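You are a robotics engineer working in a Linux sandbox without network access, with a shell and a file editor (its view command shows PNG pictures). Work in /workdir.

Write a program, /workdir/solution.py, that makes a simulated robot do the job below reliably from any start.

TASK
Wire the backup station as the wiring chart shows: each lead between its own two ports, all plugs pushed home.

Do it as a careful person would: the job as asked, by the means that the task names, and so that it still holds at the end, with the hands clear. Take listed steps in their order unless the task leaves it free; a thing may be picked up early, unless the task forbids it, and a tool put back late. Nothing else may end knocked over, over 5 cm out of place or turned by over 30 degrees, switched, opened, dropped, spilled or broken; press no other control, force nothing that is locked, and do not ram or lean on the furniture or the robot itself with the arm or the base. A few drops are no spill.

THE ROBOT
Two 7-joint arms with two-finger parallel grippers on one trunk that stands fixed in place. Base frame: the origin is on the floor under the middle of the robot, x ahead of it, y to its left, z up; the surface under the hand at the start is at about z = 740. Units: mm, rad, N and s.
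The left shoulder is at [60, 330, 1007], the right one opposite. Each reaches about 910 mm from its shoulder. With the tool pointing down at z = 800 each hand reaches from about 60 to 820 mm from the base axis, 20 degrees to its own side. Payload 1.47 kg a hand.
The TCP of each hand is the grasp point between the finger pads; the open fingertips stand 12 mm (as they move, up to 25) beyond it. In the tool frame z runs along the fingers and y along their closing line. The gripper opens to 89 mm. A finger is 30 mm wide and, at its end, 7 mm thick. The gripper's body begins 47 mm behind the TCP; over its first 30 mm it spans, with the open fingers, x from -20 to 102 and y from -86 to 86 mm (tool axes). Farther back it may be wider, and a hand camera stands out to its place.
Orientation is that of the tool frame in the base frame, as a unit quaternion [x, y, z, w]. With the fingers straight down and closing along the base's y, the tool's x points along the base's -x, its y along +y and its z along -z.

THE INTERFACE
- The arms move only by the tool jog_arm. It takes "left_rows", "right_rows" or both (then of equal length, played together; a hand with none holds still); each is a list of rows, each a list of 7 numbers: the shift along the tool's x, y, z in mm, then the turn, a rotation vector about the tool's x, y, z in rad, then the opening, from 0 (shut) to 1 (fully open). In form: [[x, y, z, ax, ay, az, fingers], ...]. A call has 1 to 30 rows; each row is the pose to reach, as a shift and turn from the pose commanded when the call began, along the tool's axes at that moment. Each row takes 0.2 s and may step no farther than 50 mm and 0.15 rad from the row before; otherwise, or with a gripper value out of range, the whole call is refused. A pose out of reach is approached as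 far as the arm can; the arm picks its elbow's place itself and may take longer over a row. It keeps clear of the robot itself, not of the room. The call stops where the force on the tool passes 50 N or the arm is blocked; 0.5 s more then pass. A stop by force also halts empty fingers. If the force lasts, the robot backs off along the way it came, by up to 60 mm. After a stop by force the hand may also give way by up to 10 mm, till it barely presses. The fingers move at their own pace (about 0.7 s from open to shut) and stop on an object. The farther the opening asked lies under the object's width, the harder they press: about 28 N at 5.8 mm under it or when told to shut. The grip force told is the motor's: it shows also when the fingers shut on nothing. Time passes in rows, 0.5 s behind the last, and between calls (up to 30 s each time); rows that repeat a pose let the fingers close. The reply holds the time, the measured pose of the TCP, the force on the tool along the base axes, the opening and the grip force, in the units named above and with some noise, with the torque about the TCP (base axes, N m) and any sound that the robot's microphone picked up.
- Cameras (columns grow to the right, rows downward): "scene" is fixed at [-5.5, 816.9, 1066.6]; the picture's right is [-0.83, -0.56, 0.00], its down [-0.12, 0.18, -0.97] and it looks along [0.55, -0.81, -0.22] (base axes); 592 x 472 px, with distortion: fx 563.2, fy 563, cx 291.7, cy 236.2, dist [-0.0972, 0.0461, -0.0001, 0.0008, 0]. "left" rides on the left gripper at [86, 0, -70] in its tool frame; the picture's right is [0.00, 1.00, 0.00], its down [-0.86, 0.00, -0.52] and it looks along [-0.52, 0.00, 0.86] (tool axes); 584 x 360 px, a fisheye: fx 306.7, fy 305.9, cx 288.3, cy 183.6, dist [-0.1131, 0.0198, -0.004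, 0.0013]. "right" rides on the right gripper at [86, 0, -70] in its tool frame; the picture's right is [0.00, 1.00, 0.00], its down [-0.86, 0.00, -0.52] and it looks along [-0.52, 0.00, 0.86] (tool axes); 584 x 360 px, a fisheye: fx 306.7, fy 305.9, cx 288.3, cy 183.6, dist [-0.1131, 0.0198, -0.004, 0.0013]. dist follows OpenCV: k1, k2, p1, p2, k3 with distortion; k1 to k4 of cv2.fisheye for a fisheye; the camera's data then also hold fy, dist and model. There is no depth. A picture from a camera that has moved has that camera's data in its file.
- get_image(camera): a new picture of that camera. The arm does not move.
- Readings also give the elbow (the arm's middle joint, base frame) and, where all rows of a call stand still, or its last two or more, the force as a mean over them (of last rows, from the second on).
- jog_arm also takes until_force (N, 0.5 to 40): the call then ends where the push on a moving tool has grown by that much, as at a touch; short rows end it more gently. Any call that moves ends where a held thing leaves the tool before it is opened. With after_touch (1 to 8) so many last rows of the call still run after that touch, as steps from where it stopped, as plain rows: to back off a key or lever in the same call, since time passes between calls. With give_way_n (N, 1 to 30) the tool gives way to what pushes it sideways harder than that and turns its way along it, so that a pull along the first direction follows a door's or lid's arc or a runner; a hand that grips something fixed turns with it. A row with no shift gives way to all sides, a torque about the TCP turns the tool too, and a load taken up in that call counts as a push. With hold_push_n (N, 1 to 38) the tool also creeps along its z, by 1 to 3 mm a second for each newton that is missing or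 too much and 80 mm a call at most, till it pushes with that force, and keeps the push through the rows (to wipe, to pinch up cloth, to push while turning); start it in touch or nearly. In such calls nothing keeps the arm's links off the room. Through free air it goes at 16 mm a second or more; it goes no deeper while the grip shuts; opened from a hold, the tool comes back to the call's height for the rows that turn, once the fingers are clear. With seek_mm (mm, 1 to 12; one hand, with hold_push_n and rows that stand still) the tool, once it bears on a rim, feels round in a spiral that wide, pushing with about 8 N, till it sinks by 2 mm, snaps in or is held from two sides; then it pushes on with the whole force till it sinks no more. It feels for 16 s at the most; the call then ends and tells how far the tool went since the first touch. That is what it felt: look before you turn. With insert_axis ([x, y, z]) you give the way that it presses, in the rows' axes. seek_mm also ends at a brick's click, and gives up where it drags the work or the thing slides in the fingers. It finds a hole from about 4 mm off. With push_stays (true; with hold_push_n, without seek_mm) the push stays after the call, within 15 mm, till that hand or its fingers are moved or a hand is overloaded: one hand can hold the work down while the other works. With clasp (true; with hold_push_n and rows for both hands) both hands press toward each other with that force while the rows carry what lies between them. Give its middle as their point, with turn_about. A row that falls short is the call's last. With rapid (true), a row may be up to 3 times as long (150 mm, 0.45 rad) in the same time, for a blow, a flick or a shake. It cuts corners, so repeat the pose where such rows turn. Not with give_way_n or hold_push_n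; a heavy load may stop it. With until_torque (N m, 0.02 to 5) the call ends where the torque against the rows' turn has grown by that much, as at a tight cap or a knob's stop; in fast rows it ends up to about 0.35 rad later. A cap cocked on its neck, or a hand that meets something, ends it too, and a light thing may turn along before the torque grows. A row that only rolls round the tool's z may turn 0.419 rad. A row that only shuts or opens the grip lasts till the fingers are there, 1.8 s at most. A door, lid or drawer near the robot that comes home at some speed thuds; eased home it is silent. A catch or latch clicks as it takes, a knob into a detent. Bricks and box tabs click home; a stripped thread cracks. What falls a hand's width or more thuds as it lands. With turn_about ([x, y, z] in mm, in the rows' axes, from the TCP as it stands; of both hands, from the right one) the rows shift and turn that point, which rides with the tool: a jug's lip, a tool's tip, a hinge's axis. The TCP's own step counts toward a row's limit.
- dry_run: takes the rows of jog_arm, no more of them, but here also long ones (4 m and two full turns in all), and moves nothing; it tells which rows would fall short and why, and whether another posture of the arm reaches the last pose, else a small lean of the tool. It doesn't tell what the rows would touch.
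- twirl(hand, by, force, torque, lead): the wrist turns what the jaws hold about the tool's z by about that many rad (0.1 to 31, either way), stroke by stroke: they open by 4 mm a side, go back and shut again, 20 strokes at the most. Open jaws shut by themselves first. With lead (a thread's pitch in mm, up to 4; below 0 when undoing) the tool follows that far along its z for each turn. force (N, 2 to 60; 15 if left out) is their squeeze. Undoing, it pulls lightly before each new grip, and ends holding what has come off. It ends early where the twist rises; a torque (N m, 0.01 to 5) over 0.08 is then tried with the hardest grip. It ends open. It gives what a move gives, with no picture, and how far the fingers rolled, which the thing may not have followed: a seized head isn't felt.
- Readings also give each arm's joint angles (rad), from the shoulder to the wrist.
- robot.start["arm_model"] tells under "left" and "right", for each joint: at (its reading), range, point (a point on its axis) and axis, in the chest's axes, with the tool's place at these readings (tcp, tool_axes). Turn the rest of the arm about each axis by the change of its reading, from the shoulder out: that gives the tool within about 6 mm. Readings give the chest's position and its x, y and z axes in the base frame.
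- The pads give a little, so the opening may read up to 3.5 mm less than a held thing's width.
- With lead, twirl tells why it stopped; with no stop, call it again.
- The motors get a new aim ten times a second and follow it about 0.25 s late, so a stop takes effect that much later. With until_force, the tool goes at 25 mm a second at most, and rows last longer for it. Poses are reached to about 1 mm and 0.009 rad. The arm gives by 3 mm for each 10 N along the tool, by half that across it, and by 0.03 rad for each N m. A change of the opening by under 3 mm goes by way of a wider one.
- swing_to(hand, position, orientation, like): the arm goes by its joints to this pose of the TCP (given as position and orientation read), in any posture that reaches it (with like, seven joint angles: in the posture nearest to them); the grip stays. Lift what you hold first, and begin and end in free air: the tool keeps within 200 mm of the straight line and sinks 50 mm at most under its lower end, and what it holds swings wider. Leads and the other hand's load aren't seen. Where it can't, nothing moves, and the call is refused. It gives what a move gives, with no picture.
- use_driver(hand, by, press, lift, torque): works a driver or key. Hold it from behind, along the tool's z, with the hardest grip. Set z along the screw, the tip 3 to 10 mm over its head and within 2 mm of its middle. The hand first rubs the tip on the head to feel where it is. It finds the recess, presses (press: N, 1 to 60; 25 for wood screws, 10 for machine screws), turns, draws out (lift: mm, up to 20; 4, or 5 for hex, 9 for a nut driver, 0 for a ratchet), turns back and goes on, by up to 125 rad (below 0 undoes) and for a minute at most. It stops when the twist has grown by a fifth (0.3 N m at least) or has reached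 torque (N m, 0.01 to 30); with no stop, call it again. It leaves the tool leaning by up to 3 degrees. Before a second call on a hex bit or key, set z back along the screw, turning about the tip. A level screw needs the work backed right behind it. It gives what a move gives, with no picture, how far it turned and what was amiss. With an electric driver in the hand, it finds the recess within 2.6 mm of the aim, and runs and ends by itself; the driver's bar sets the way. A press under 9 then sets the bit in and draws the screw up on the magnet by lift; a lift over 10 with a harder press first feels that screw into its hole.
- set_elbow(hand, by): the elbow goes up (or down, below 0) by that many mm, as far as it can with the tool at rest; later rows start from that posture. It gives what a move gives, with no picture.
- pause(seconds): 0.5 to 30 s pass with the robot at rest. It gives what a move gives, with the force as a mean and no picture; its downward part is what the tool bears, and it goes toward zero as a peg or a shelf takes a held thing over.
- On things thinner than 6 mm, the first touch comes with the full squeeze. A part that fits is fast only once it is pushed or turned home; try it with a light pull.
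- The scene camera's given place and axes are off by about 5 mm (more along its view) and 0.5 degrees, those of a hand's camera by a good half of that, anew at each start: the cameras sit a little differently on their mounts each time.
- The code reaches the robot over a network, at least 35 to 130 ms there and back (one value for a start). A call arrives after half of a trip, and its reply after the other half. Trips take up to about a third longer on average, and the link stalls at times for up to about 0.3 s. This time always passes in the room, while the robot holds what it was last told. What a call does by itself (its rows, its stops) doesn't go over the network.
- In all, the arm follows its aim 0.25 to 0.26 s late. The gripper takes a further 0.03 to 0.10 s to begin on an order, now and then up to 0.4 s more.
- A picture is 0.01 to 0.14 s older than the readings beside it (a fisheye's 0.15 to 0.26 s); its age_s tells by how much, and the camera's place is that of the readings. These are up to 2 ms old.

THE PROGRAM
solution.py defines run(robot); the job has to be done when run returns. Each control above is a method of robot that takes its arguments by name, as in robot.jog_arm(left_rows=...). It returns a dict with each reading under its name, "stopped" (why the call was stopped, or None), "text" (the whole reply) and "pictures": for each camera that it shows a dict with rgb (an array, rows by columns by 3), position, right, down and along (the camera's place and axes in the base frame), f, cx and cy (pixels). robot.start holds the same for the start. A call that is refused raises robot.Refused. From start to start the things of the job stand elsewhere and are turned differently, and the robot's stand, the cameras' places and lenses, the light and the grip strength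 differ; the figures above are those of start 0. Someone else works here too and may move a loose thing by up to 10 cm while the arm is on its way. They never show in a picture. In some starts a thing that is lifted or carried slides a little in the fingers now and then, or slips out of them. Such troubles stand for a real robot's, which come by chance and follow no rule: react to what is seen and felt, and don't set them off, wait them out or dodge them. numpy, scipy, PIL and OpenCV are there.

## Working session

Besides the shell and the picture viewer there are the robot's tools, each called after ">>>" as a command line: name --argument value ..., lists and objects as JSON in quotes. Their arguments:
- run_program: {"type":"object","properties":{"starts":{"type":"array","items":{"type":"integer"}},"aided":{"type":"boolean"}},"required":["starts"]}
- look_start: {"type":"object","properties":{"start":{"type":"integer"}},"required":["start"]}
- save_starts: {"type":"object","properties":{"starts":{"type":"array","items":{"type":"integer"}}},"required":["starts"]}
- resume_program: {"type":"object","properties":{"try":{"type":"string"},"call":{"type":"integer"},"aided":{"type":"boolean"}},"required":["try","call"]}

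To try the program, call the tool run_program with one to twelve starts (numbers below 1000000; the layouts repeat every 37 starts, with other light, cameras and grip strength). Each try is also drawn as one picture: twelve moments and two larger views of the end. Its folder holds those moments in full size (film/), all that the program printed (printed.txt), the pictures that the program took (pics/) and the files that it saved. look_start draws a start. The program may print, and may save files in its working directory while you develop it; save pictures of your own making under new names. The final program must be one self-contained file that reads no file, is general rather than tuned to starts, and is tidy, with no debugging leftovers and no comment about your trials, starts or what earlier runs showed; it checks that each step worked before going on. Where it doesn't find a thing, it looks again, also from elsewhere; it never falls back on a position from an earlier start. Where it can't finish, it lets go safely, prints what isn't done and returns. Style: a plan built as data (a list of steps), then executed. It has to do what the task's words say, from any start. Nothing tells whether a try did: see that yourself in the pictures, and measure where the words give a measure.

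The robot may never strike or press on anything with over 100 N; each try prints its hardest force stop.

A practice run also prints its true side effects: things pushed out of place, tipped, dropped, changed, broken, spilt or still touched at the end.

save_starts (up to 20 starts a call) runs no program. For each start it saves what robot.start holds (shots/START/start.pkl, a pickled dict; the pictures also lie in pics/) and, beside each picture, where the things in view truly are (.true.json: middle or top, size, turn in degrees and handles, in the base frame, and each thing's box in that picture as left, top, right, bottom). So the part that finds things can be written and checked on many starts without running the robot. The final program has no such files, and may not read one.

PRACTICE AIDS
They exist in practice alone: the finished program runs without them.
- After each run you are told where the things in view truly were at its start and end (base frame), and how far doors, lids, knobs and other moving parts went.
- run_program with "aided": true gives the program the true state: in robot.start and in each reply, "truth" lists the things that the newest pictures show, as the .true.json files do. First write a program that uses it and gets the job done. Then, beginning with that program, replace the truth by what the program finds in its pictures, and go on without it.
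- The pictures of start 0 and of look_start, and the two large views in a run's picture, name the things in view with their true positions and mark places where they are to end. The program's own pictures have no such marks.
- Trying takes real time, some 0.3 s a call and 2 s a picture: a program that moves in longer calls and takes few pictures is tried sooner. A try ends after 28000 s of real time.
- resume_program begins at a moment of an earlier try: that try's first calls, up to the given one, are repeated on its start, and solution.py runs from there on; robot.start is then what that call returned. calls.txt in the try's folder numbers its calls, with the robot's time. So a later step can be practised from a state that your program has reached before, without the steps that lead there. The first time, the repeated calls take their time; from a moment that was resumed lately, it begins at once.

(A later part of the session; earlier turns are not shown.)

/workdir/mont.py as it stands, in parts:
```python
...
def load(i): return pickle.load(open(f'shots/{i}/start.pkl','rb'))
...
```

View /workdir/v/chart.png

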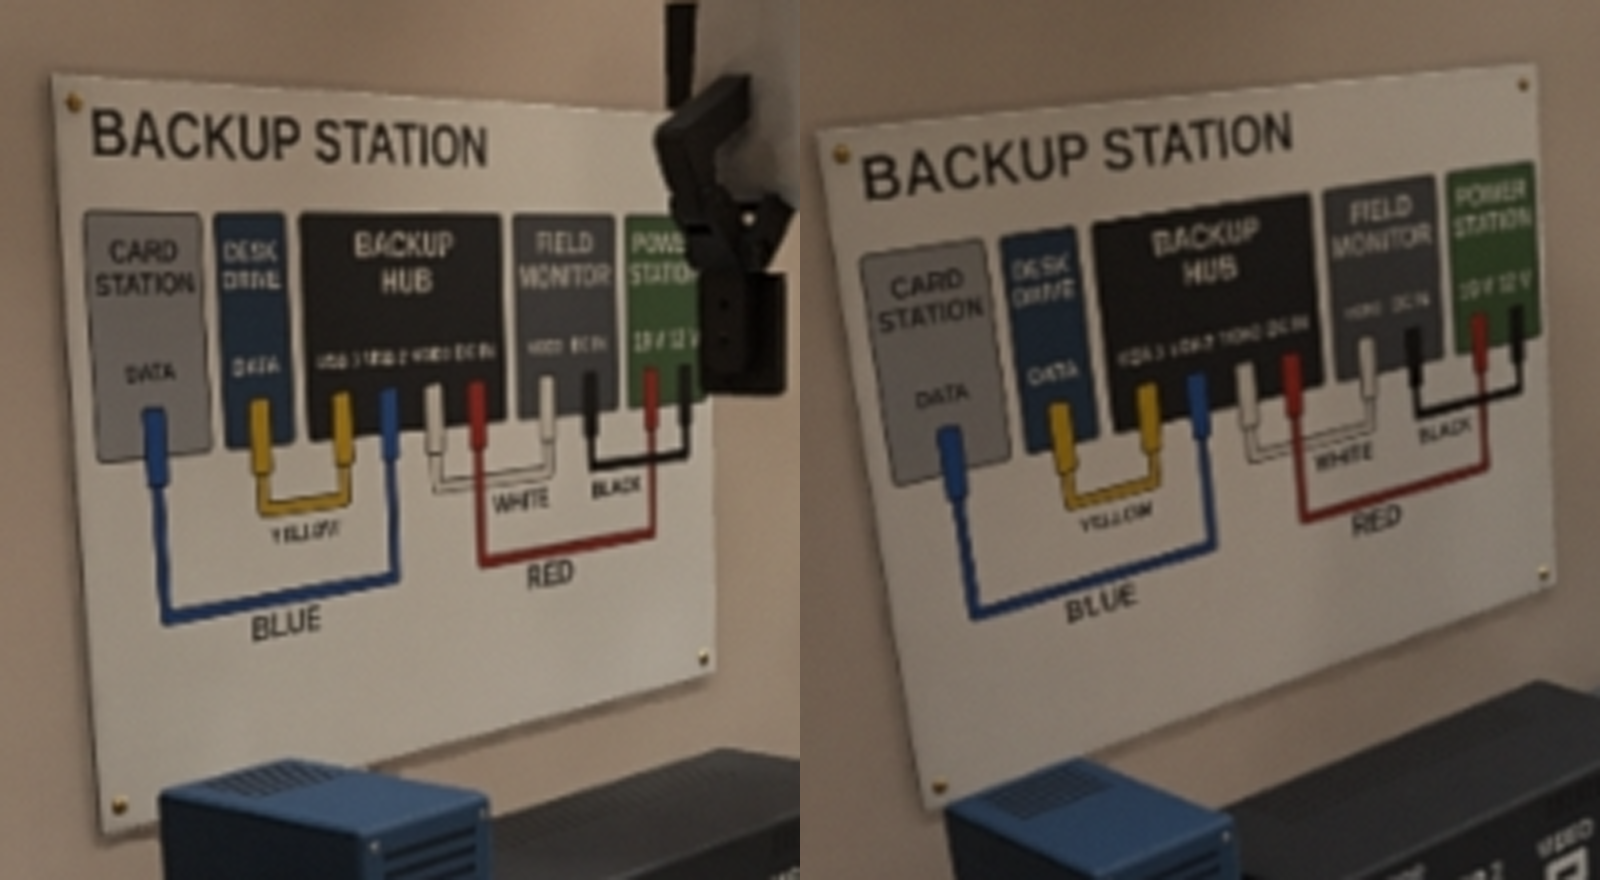

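View /workdir/v/scene18.png

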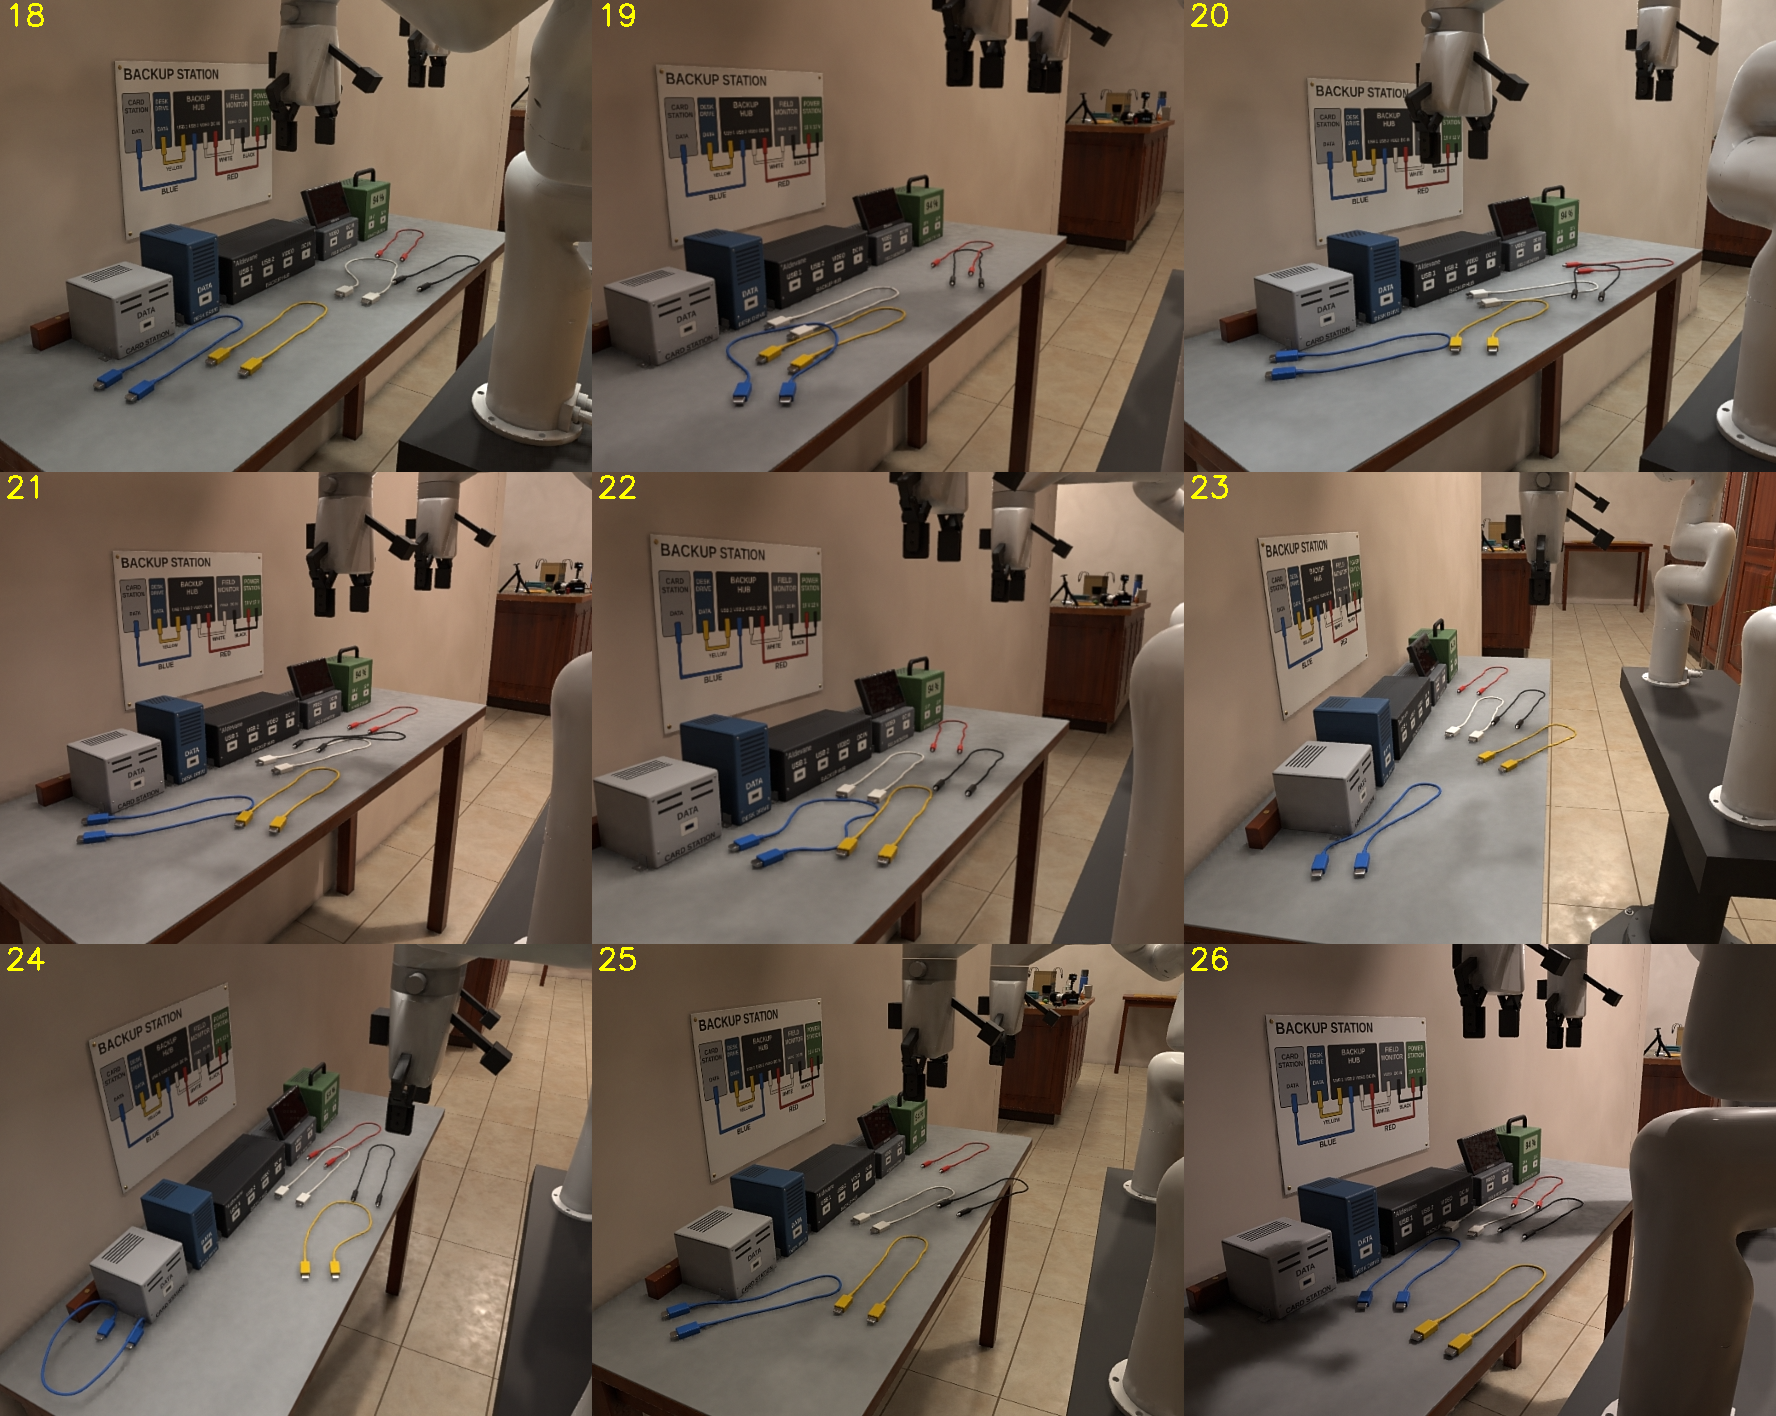

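View /workdir/v/scene27.png

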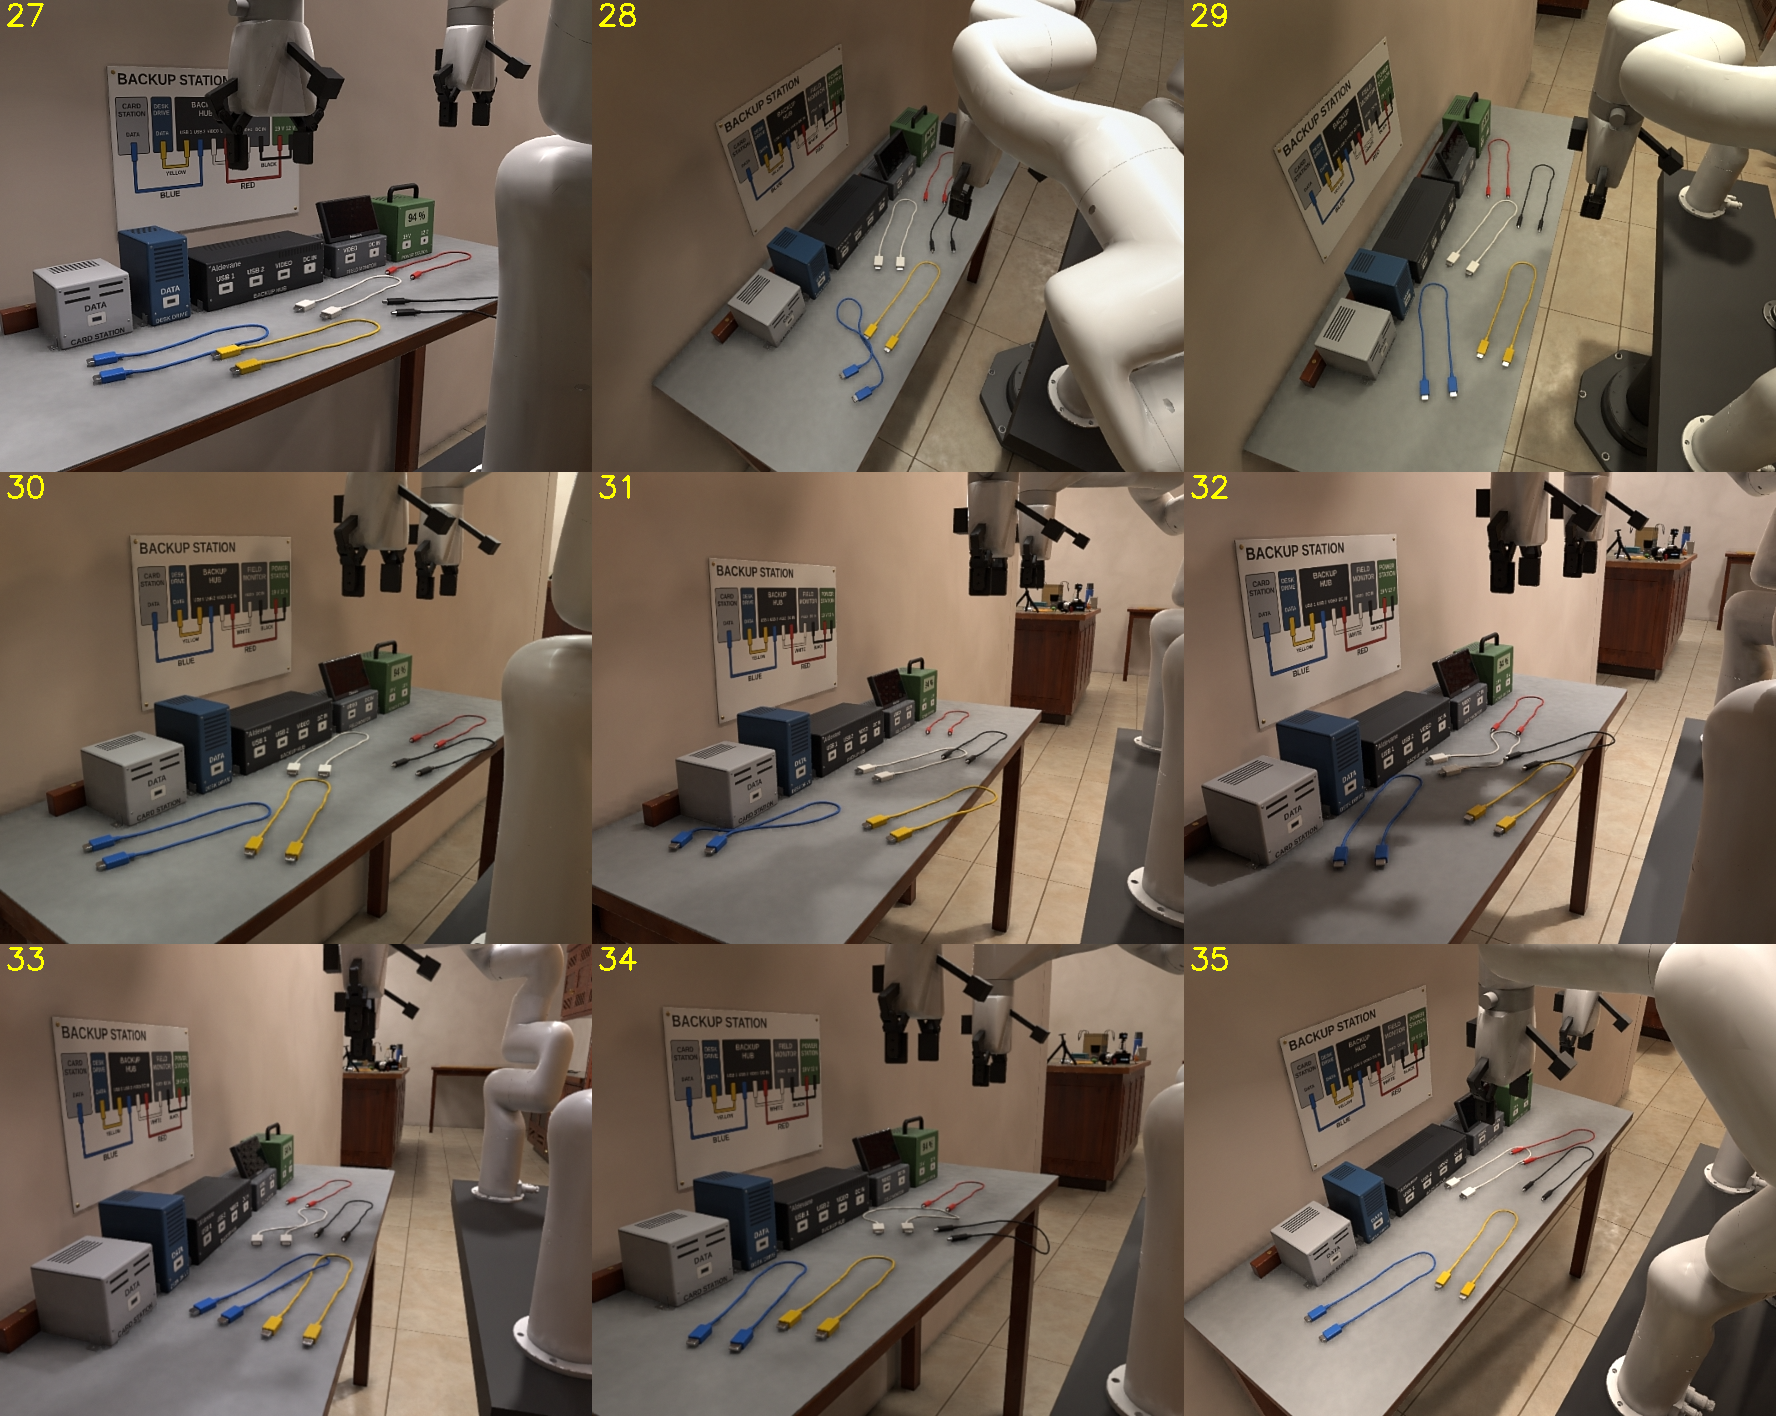

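```bash
cd /workdir; cat > geo.py <<'E'
import numpy as np, cv2, json, pickle
from scipy.spatial.transform import Rotation as Rot
class Cam:
    def __init__(s,p):
        s.rgb=p.get('rgb'); s.o=np.array(p['position'],float)
        R=np.array([p['right'],p['down'],p['along']],float)
        u,_,vt=np.linalg.svd(R); s.R=u@vt
        s.fx,s.fy,s.cx,s.cy=p['f'],p.get('fy',p['f']),p['cx'],p['cy']
        s.k=np.array(p['dist'],float); s.fish=p['model']=='fisheye'
        s.K=np.array([[s.fx,0,s.cx],[0,s.fy,s.cy],[0,0,1]])
    def proj(s,P):
        P=np.asarray(P,float); q=(P-s.o)@s.R.T
        x,y,z=q[...,0],q[...,1],q[...,2]
        if s.fish:
            r=np.hypot(x,y)+1e-12; t=np.arctan2(r,z); t2=t*t
            d=t*(1+t2*(s.k[0]+t2*(s.k[1]+t2*(s.k[2]+t2*s.k[3]))))/r
            return np.stack([s.cx+s.fx*d*x,s.cy+s.fy*d*y],-1)
        x=x/z;y=y/z;r2=x*x+y*y;k=s.k
        d=1+r2*(k[0]+r2*(k[1]+r2*k[4]))
        return np.stack([s.cx+s.fx*(x*d+2*k[2]*x*y+k[3]*(r2+2*x*x)),s.cy+s.fy*(y*d+k[2]*(r2+2*y*y)+2*k[3]*x*y)],-1)
    def ray(s,uv):
        uv=np.asarray(uv,float)
        if s.fish:
            x=(uv[...,0]-s.cx)/s.fx;y=(uv[...,1]-s.cy)/s.fy;d=np.hypot(x,y)+1e-12;t=d.copy()
            for _ in range(20):
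                t2=t*t; t=d/(1+t2*(s.k[0]+t2*(s.k[1]+t2*(s.k[2]+t2*s.k[3]))))
            v=np.stack([np.sin(t)*x/d,np.sin(t)*y/d,np.cos(t)],-1)
        else:
            n=cv2.undistortPoints(uv.reshape(-1,1,2),s.K,s.k).reshape(uv.shape)
            v=np.concatenate([n,np.ones(n.shape[:-1]+(1,))],-1); v/=np.linalg.norm(v,axis=-1,keepdims=True)
        return v@s.R
    def onz(s,uv,z):
        d=s.ray(uv); return s.o+d*((z-s.o[2])/d[...,2])[...,None]
    def plane(s,o,ax,ay,w,h,res,interp=cv2.INTER_CUBIC):
        u,v=np.meshgrid(np.arange(w)*res,np.arange(h)*res)
        P=np.asarray(o,float)+u[...,None]*np.asarray(ax,float)+v[...,None]*np.asarray(ay,float)
        m=s.proj(P).astype(np.float32)
        return cv2.remap(s.rgb,m[...,0],m[...,1],interp)
def loadpic(path):
    p=json.load(open(path[:-4]+'.json')); p['rgb']=cv2.imread(path)[:,:,::-1].copy(); return Cam(p)
def tri(cams,uvs):
    A=np.zeros((3,3));b=np.zeros(3)
    for c,uv in zip(cams,uvs):
        d=c.ray(np.array(uv,float)); M=np.eye(3)-np.outer(d,d);A+=M;b+=M@c.o
    return np.linalg.solve(A,b)
def save(n,im): cv2.imwrite(n,np.ascontiguousarray(im[:,:,::-1]) if im.ndim==3 else im)
def start(i): return pickle.load(open(f'/workdir/shots/{i}/start.pkl','rb'))
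E
python3 -c "
from geo import *
s=start(0); L,R,S=[Cam(s['pictures'][k]) for k in ('left','right','scene')]
print(tri([L,S],[(428,187),(132,349)]))
print(tri([L,S],[(349,189),(200,316)]))
print(tri([L,S],[(268,188),(244,296)]))
print(tri([R,S],[(246,177),(353,253)]))
print(tri([R,S],[(135,181),(385,238)]))
"

```

```text
[546.5776276  378.88240552 766.4037863 ]
[542.54826008 256.15884323 774.9940595 ]
[542.53499494 152.50380478 775.21500376]
[ 543.84814533 -211.7296423   770.08095466]
[ 551.52298537 -387.03185145  767.18589559]
```

```bash
cd /workdir; cat > mot.py <<'E'
import numpy as np, cv2
from scipy.spatial.transform import Rotation as Rot
DOWN=np.array([[-1.,0,0],[0,1,0],[0,0,-1]])
def ori(yaw,pitch=0.):
    return Rot.from_euler('z',yaw,degrees=True).as_matrix()@Rot.from_euler('y',-pitch,degrees=True).as_matrix()@DOWN
class Arm:
    def __init__(s,robot,h):
        s.r=robot;s.h=h;s.last=robot.start;s.open=float(np.clip(robot.start[h+'_grip_width']/89,0,1))
    def pose(s):
        return np.array(s.last[s.h+'_position'],float),Rot.from_quat(s.last[s.h+'_orientation']).as_matrix()
    def jog(s,rows,**k):
        s.last=s.r.jog_arm(**{s.h+'_rows':[list(map(float,r)) for r in rows]},**k); return s.last
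    def go(s,p,R,op=None,step=40,turn=0.13,**k):
        if op is not None: s.open=op
        p0,R0=s.pose(); d=R0.T@(np.array(p)-p0); w=Rot.from_matrix(R0.T@R).as_rotvec()
        n=int(max(1,np.ceil(np.linalg.norm(d)/step),np.ceil(np.linalg.norm(w)/turn)))
        return s.jog([[*(d*i/n),*(w*i/n),s.open] for i in range(1,n+1)],**k)
E
cat mot.py > solution.py; cat >> solution.py <<'E'
def run(robot):
    L=Arm(robot,'left');R=Arm(robot,'right')
    for y in (370,260,140,40):
        r=L.go([480,y,820],ori(0,25)); print(r['text']); print(list(r['pictures']))
        robot.get_image(camera='left')
    L.go([426,250,1037],ori(0,0))
    R.last=L.last
    for y in (-30,-190,-360):
        r=R.go([480,y,820],ori(0,25)); print(r['text'])
        robot.get_image(camera='right')
    r=R.go([470,-155,800],ori(81,0)); print(r['text'])
    robot.get_image(camera='right')
    robot.get_image(camera='scene')
E
```

```text
(no output)
```

>>> run_program --starts '[0]' --aided true

```text
start 0: the program ran to its end; ended at 18 s after 18 calls; force stops 0; side effects: none; picture: runs/003_start0/film.png
truly, at the start (base frame, mm): blue lead middle [454.0, 259.0, 742.0]; blue plug middle [409.0, 393.0, 745.0], turned 8.0 degrees; blue plug middle [462.0, 400.0, 745.0], turned 8.0 degrees; yellow lead middle [383.0, 116.0, 743.0]; yellow plug middle [393.0, 239.0, 745.0], turned 8.0 degrees; yellow plug middle [446.0, 247.0, 745.0], turned 8.0 degrees; white lead middle [473.0, -30.0, 742.0]; white plug middle [412.0, 98.0, 745.0], turned 15.0 degrees; white plug middle [465.0, 112.0, 745.0], turned 15.0 degrees; red lead middle [425.0, -289.0, 742.0]; red plug middle [419.0, -147.0, 746.0], turned -9.0 degrees; red plug middle [473.0, -155.0, 746.0], turned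 -9.0 degrees; black lead middle [312.0, -223.0, 742.0]; black plug middle [324.0, -81.0, 746.0], turned -16.0 degrees; black plug middle [376.0, -96.0, 746.0], turned -16.0 degrees
truly, at the end (base frame, mm): blue lead middle [454.0, 259.0, 742.0]; blue plug middle [409.0, 393.0, 745.0], turned 8.0 degrees; blue plug middle [462.0, 400.0, 745.0], turned 8.0 degrees; yellow lead middle [383.0, 116.0, 743.0]; yellow plug middle [393.0, 239.0, 745.0], turned 8.0 degrees; yellow plug middle [446.0, 247.0, 745.0], turned 8.0 degrees; white lead middle [473.0, -30.0, 742.0]; white plug middle [412.0, 98.0, 745.0], turned 15.0 degrees; white plug middle [465.0, 112.0, 745.0], turned 15.0 degrees; red lead middle [425.0, -289.0, 742.0]; red plug middle [419.0, -147.0, 746.0], turned -9.0 degrees; red plug middle [473.0, -155.0, 746.0], turned -9.0 degrees; black lead middle [312.0, -223.0, 742.0]; black plug middle [324.0, -81.0, 746.0], turned -16.0 degrees; black plug middle [376.0, -96.0, 746.0], turned -16.0 degrees
entation: [0.002, 1.0, 0.0, 0.002]
left_contact_force: [0.3, 0.3, 0.3]
left_ft_torque: [0.01, 0.03, -0.02]
left_grip_width: 88.6
left_grip_force: 0.1
left_joint angles: [1.63, -0.88, -0.969, 2.138, -0.689, 1.593, -2.283]
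left_elbow: [117.0, 535.4, 1217.8]
right_position: [478.0, -188.6, 819.0]
right_orientation: [0.0, 0.976, 0.002, 0.22]
right_contact_force: [0.5, 0.3, 0.5]
right_ft_torque: [0.0, -0.01, 0.01]
right_grip_width: 88.8
right_grip_force: 0.1
right_joint angles: [1.59, 0.138, -1.285, 2.669, -0.463, 0.012, -2.344]
right_elbow: [107.7, -273.9, 1295.1]
right joints allow a turn about the tool's z of: [6.283, -0.873]
chest position: [-0.0, 0.2, 1007.1]
chest axes: [[1.0, -0.0001, 0.0], [0.0001, 1.0, 0.0], [0.0, 0.0, 1.0]]
clock: 15.2
left_position: [424.7, 249.0, 1038.9]
left_orientation: [0.002, 1.0, -0.001, 0.002]
left_contact_force: [-0.8, -0.1, -0.4]
left_ft_torque: [-0.01, 0.0, 0.02]
left_grip_width: 88.6
left_grip_force: 0.1
left_joint angles: [1.63, -0.88, -0.969, 2.138, -0.689, 1.593, -2.283]
left_elbow: [117.0, 535.4, 1217.8]
right_position: [477.6, -364.4, 819.8]
right_orientation: [-0.002, 0.976, 0.0, 0.216]
right_contact_force: [0.1, -0.4, -0.2]
right_ft_torque: [-0.01, 0.0, -0.02]
right_grip_width: 88.8
right_grip_force: 0.0
right_joint angles: [1.447, -0.159, -1.745, 2.69, -1.011, 0.017, -2.471]
right_elbow: [103.7, -390.9, 1296.3]
right joints allow a turn about the tool's z of: [6.283, -0.873]
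chest position: [-0.1, 0.3, 1007.1]
chest axes: [[1.0, 0.0, 0.0001], [0.0, 1.0, 0.0], [-0.0001, 0.0, 1.0]]
clock: 18.0
left_position: [424.7, 249.0, 1038.9]
left_orientation: [0.002, 1.0, 0.0, 0.002]
left_contact_force: [0.1, 1.0, -1.0]
left_ft_torque: [0.01, 0.02, -0.03]
left_grip_width: 88.6
left_grip_force: 0.1
left_joint angles: [1.63, -0.88, -0.969, 2.138, -0.689, 1.593, -2.283]
left_elbow: [112.7, 534.4, 1220.2]
right_position: [477.0, -196.6, 805.9]
right_orientation: [-0.531, 0.846, 0.002, 0.048]
right_contact_force: [-0.2, -0.4, 0.4]
right_ft_torque: [-0.03, 0.01, 0.02]
right_grip_width: 88.8
right_grip_force: 0.1
right_joint angles: [2.026, -1.606, -1.452, 2.318, -1.571, 1.602, -3.065]
right_elbow: [238.1, -570.5, 1000.5]
right hand out of reach, approached as far as the arm can: row 10 (row 10: joint 7 at its end (1 is at the shoulder); short by 10.0 mm and 0.07 rad)
right joints allow a turn about the tool's z of: [6.109, 0.0]
chest position: [-0.0, 0.3, 1007.1]
chest axes: [[1.0, 0.0001, 0.0], [-0.0001, 1.0, 0.0], [0.0, 0.0, 1.0]]
```

```bash
cd /workdir; ls runs/003_start0 runs/003_start0/*/; cat runs/003_start0/calls.txt; head -30 runs/003_start0/printed.txt; python3 -c "
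import cv2,glob,numpy as np
f=sorted(glob.glob('runs/003_start0/pics/*.png')); print(f)
ims=[cv2.imread(x) for x in f if 'scene' not in x and '000' not in x]
while len(ims)%3: ims.append(ims[0]*0)
cv2.imwrite('v/a.png',np.vstack([np.hstack(ims[i:i+3]) for i in range(0,len(ims),3)]))
"
```

```text
runs/003_start0:
calls.txt
film
film.png
pics
printed.txt
solution.py

runs/003_start0/film/:
00_0s.png
01_0s.png
02_6s.png
03_6s.png
04_12s.png
05_12s.png
06_18s.png
07_18s.png
08_18s.png
09_18s.png
10_18s.png
11_18s.png

runs/003_start0/pics/:
000_left.json
000_left.png
000_right.json
000_right.png
000_scene.json
000_scene.png
002_left.json
002_left.png
004_left.json
004_left.png
007_left.json
007_left.png
009_left.json
009_left.png
013_right.json
013_right.png
015_right.json
015_right.png
017_right.json
017_right.png
020_right.json
020_right.png
021_scene.json
021_scene.png
1 3.3 s jog_arm
2 3.4 s get_image
3 4.8 s jog_arm
4 4.9 s get_image
5 6.1 s jog_arm
6 6.2 s get_image
7 7.4 s jog_arm
8 7.5 s get_image
9 9.7 s jog_arm
10 11.7 s jog_arm
11 11.8 s get_image
12 13.5 s jog_arm
13 13.6 s get_image
14 15.2 s jog_arm
15 15.3 s get_image
16 18.0 s jog_arm
17 18.1 s get_image
18 18.2 s get_image
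clock: 3.3
left_position: [481.7, 370.6, 819.5]
left_orientation: [0.002, 0.977, 0.0, 0.215]
left_contact_force: [0.8, 0.2, 0.4]
left_ft_torque: [0.03, 0.0, 0.0]
left_grip_width: 88.6
left_grip_force: 0.1
left_joint angles: [1.368, -0.539, -1.67, 2.604, -1.464, 0.361, -2.197]
left_elbow: [78.4, 491.6, 1255.2]
right_position: [436.8, -153.3, 1051.1]
right_orientation: [0.0, 1.0, 0.0, 0.001]
right_contact_force: [0.5, -0.1, 0.4]
right_ft_torque: [-0.04, -0.01, -0.03]
right_grip_width: 88.8
right_grip_force: 0.1
right_joint angles: [1.506, -0.38, -0.901, 2.016, -0.302, 1.375, -2.44]
right_elbow: [95.1, -413.0, 1290.2]
left joints allow a turn about the tool's z of: [0.873, -6.283]
chest position: [-0.0, 0.3, 1007.1]
chest axes: [[1.0, 0.0001, 0.0], [-0.0001, 1.0, 0.0], [0.0, 0.0, 1.0]]
[]
clock: 4.8
left_position: [480.4, 259.9, 822.7]
left_orientation: [-0.001, 0.976, -0.001, 0.217]
left_contact_force: [-1.7, -0.3, -0.4]
left_ft_torque: [-0.03, 0.02, 0.01]
left_grip_width: 88.6
left_grip_force: 0.0
left_joint angles: [1.662, -0.438, -1.618, 2.597, -1.473, 0.41, -1.838]
left_elbow: [123.7, 450.4, 1268.7]
['runs/003_start0/pics/000_left.png', 'runs/003_start0/pics/000_right.png', 'runs/003_start0/pics/000_scene.png', 'runs/003_start0/pics/002_left.png', 'runs/003_start0/pics/004_left.png', 'runs/003_start0/pics/007_left.png', 'runs/003_start0/pics/009_left.png', 'runs/003_start0/pics/013_right.png', 'runs/003_start0/pics/015_right.png', 'runs/003_start0/pics/017_right.png', 'runs/003_start0/pics/020_right.png', 'runs/003_start0/pics/021_scene.png']
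```

View /workdir/v/a.png

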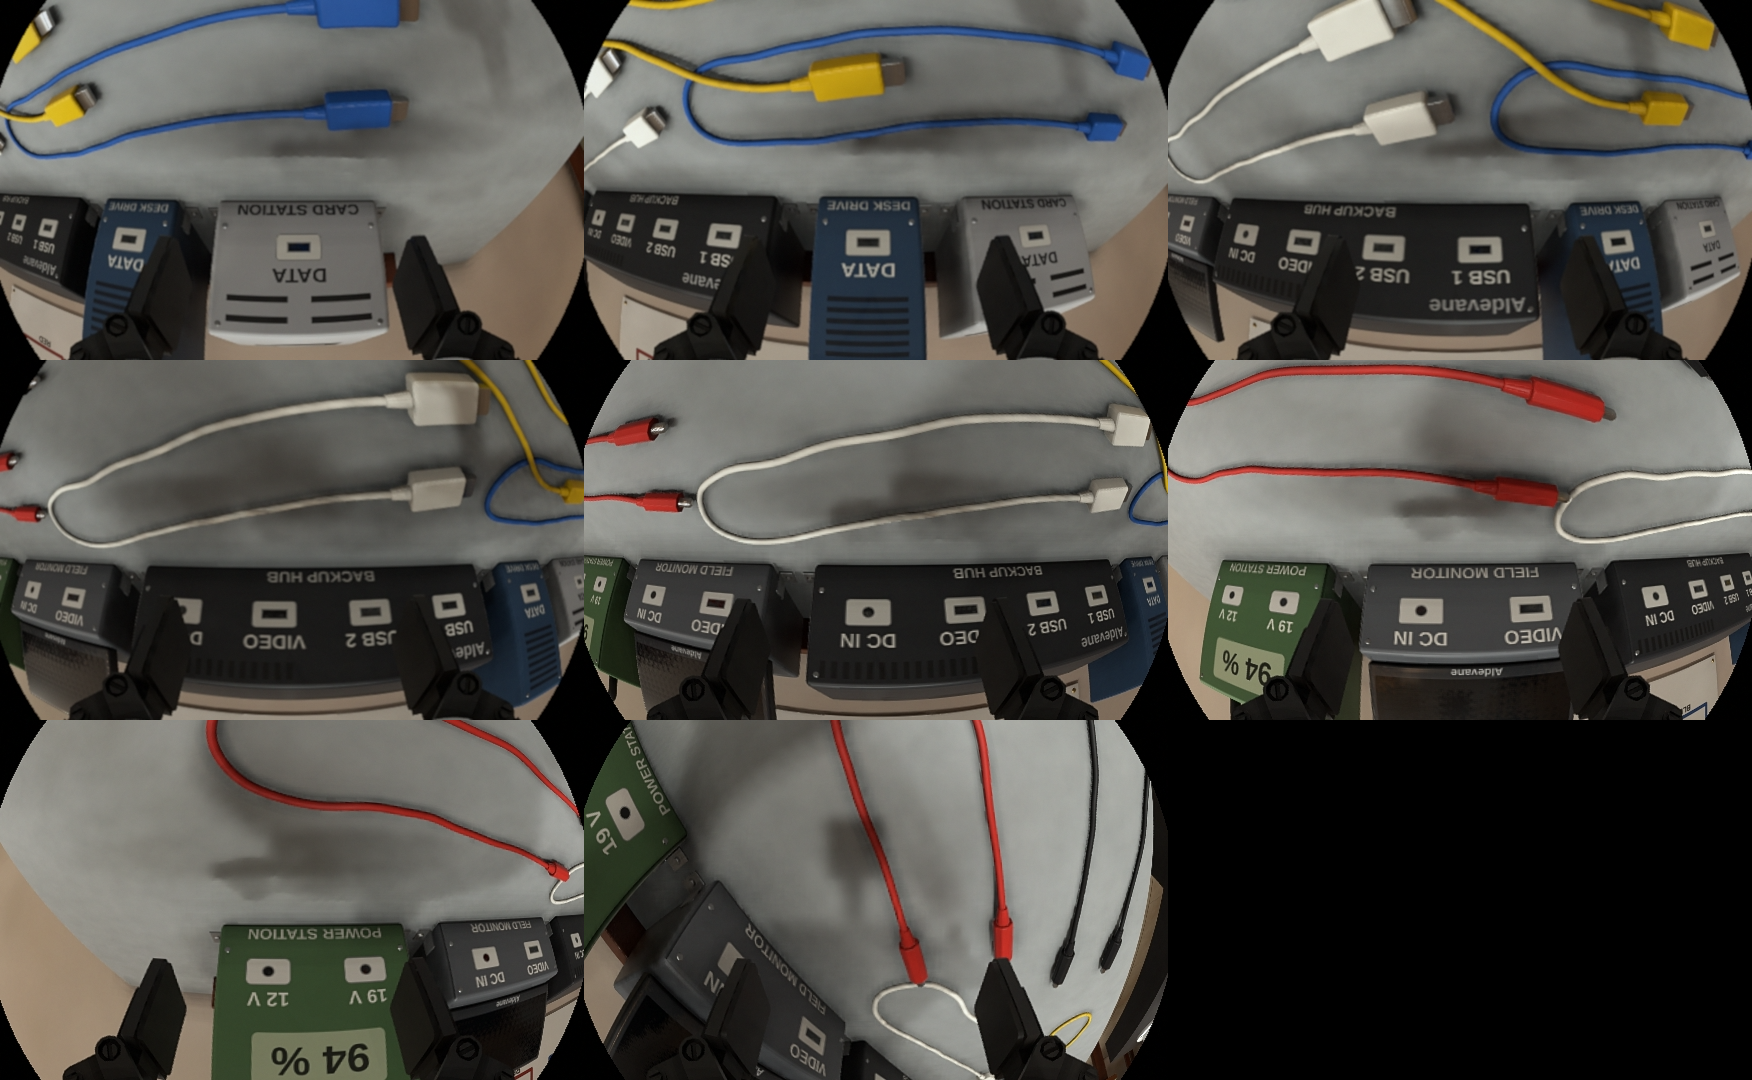

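```bash
cd /workdir; python3 -c "
from geo import *
P='runs/003_start0/pics/'
c=[loadpic(P+n+'.png') for n in ['002_left','004_left','007_left','009_left','013_right','015_right','017_right']]
print('card',tri([c[0],c[1],c[2]],[(298,246),(1036-584,235),(1708-1168,228)]))
print('drive',tri([c[0],c[1],c[2]],[(128,239),(868-584,242),(1617-1168,241)]))
print('usb1',tri([c[1],c[2],c[3]],[(724-584,235),(1480-1168,249),(449,604-360)]))
print('usb2',tri([c[1],c[2],c[3]],[(663-584,228),(1383-1168,247),(371,611-360)]))
print('vid',tri([c[2],c[3],c[4]],[(1303-1168,241),(274,613-360),(965-584,608-360)]))
print('dc',tri([c[4],c[5]],[(868-584,612-360),(1655-1168,596-360)]))
print('mvid',tri([c[4],c[5]],[(715-584,602-360),(1530-1168,608-360)]))
print('mdc',tri([c[4],c[5],c[6]],[(653-584,594-360),(1421-1168,610-360),(486,957-720)]))
print('19',tri([c[5],c[6]],[(1283-1168,602-360),(365,968-720)]))
print('12',tri([c[5],c[6]],[(1233-1168,594-360),(268,971-720)]))
ims=[]
for k,(x,y) in enumerate([(546,378),(543,257),(543,125),(543,20),(543,-30),(544,-185),(549,-360)]):
    ims.append(c[k].plane([x,y+70,815],[0,-1,0],[0,0,-1],560,320,0.25))
ims.append(ims[0]*0)
ims.append(ims[0]*0)
save('v/a.png',np.vstack([np.hstack(ims[i:i+3]) for i in range(0,len(ims),3)]))
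"

```

```text
card [548.90631026 376.93893485 775.86223618]
drive [551.56190465 256.72787859 774.81695168]
usb1 [551.61988385 155.07910354 774.36084805]
usb2 [549.42208549  92.60754949 775.26150668]
vid [550.4160837   30.70635492 775.08118707]
dc [551.27016095 -31.63485249 776.20553032]
mvid [ 551.85809179 -140.84186896  775.58093675]
mdc [ 550.08381215 -210.08153699  776.48302343]
19 [ 548.82724139 -315.35013211  777.36597145]
12 [ 551.2709154  -377.60587859  776.49063569]
```

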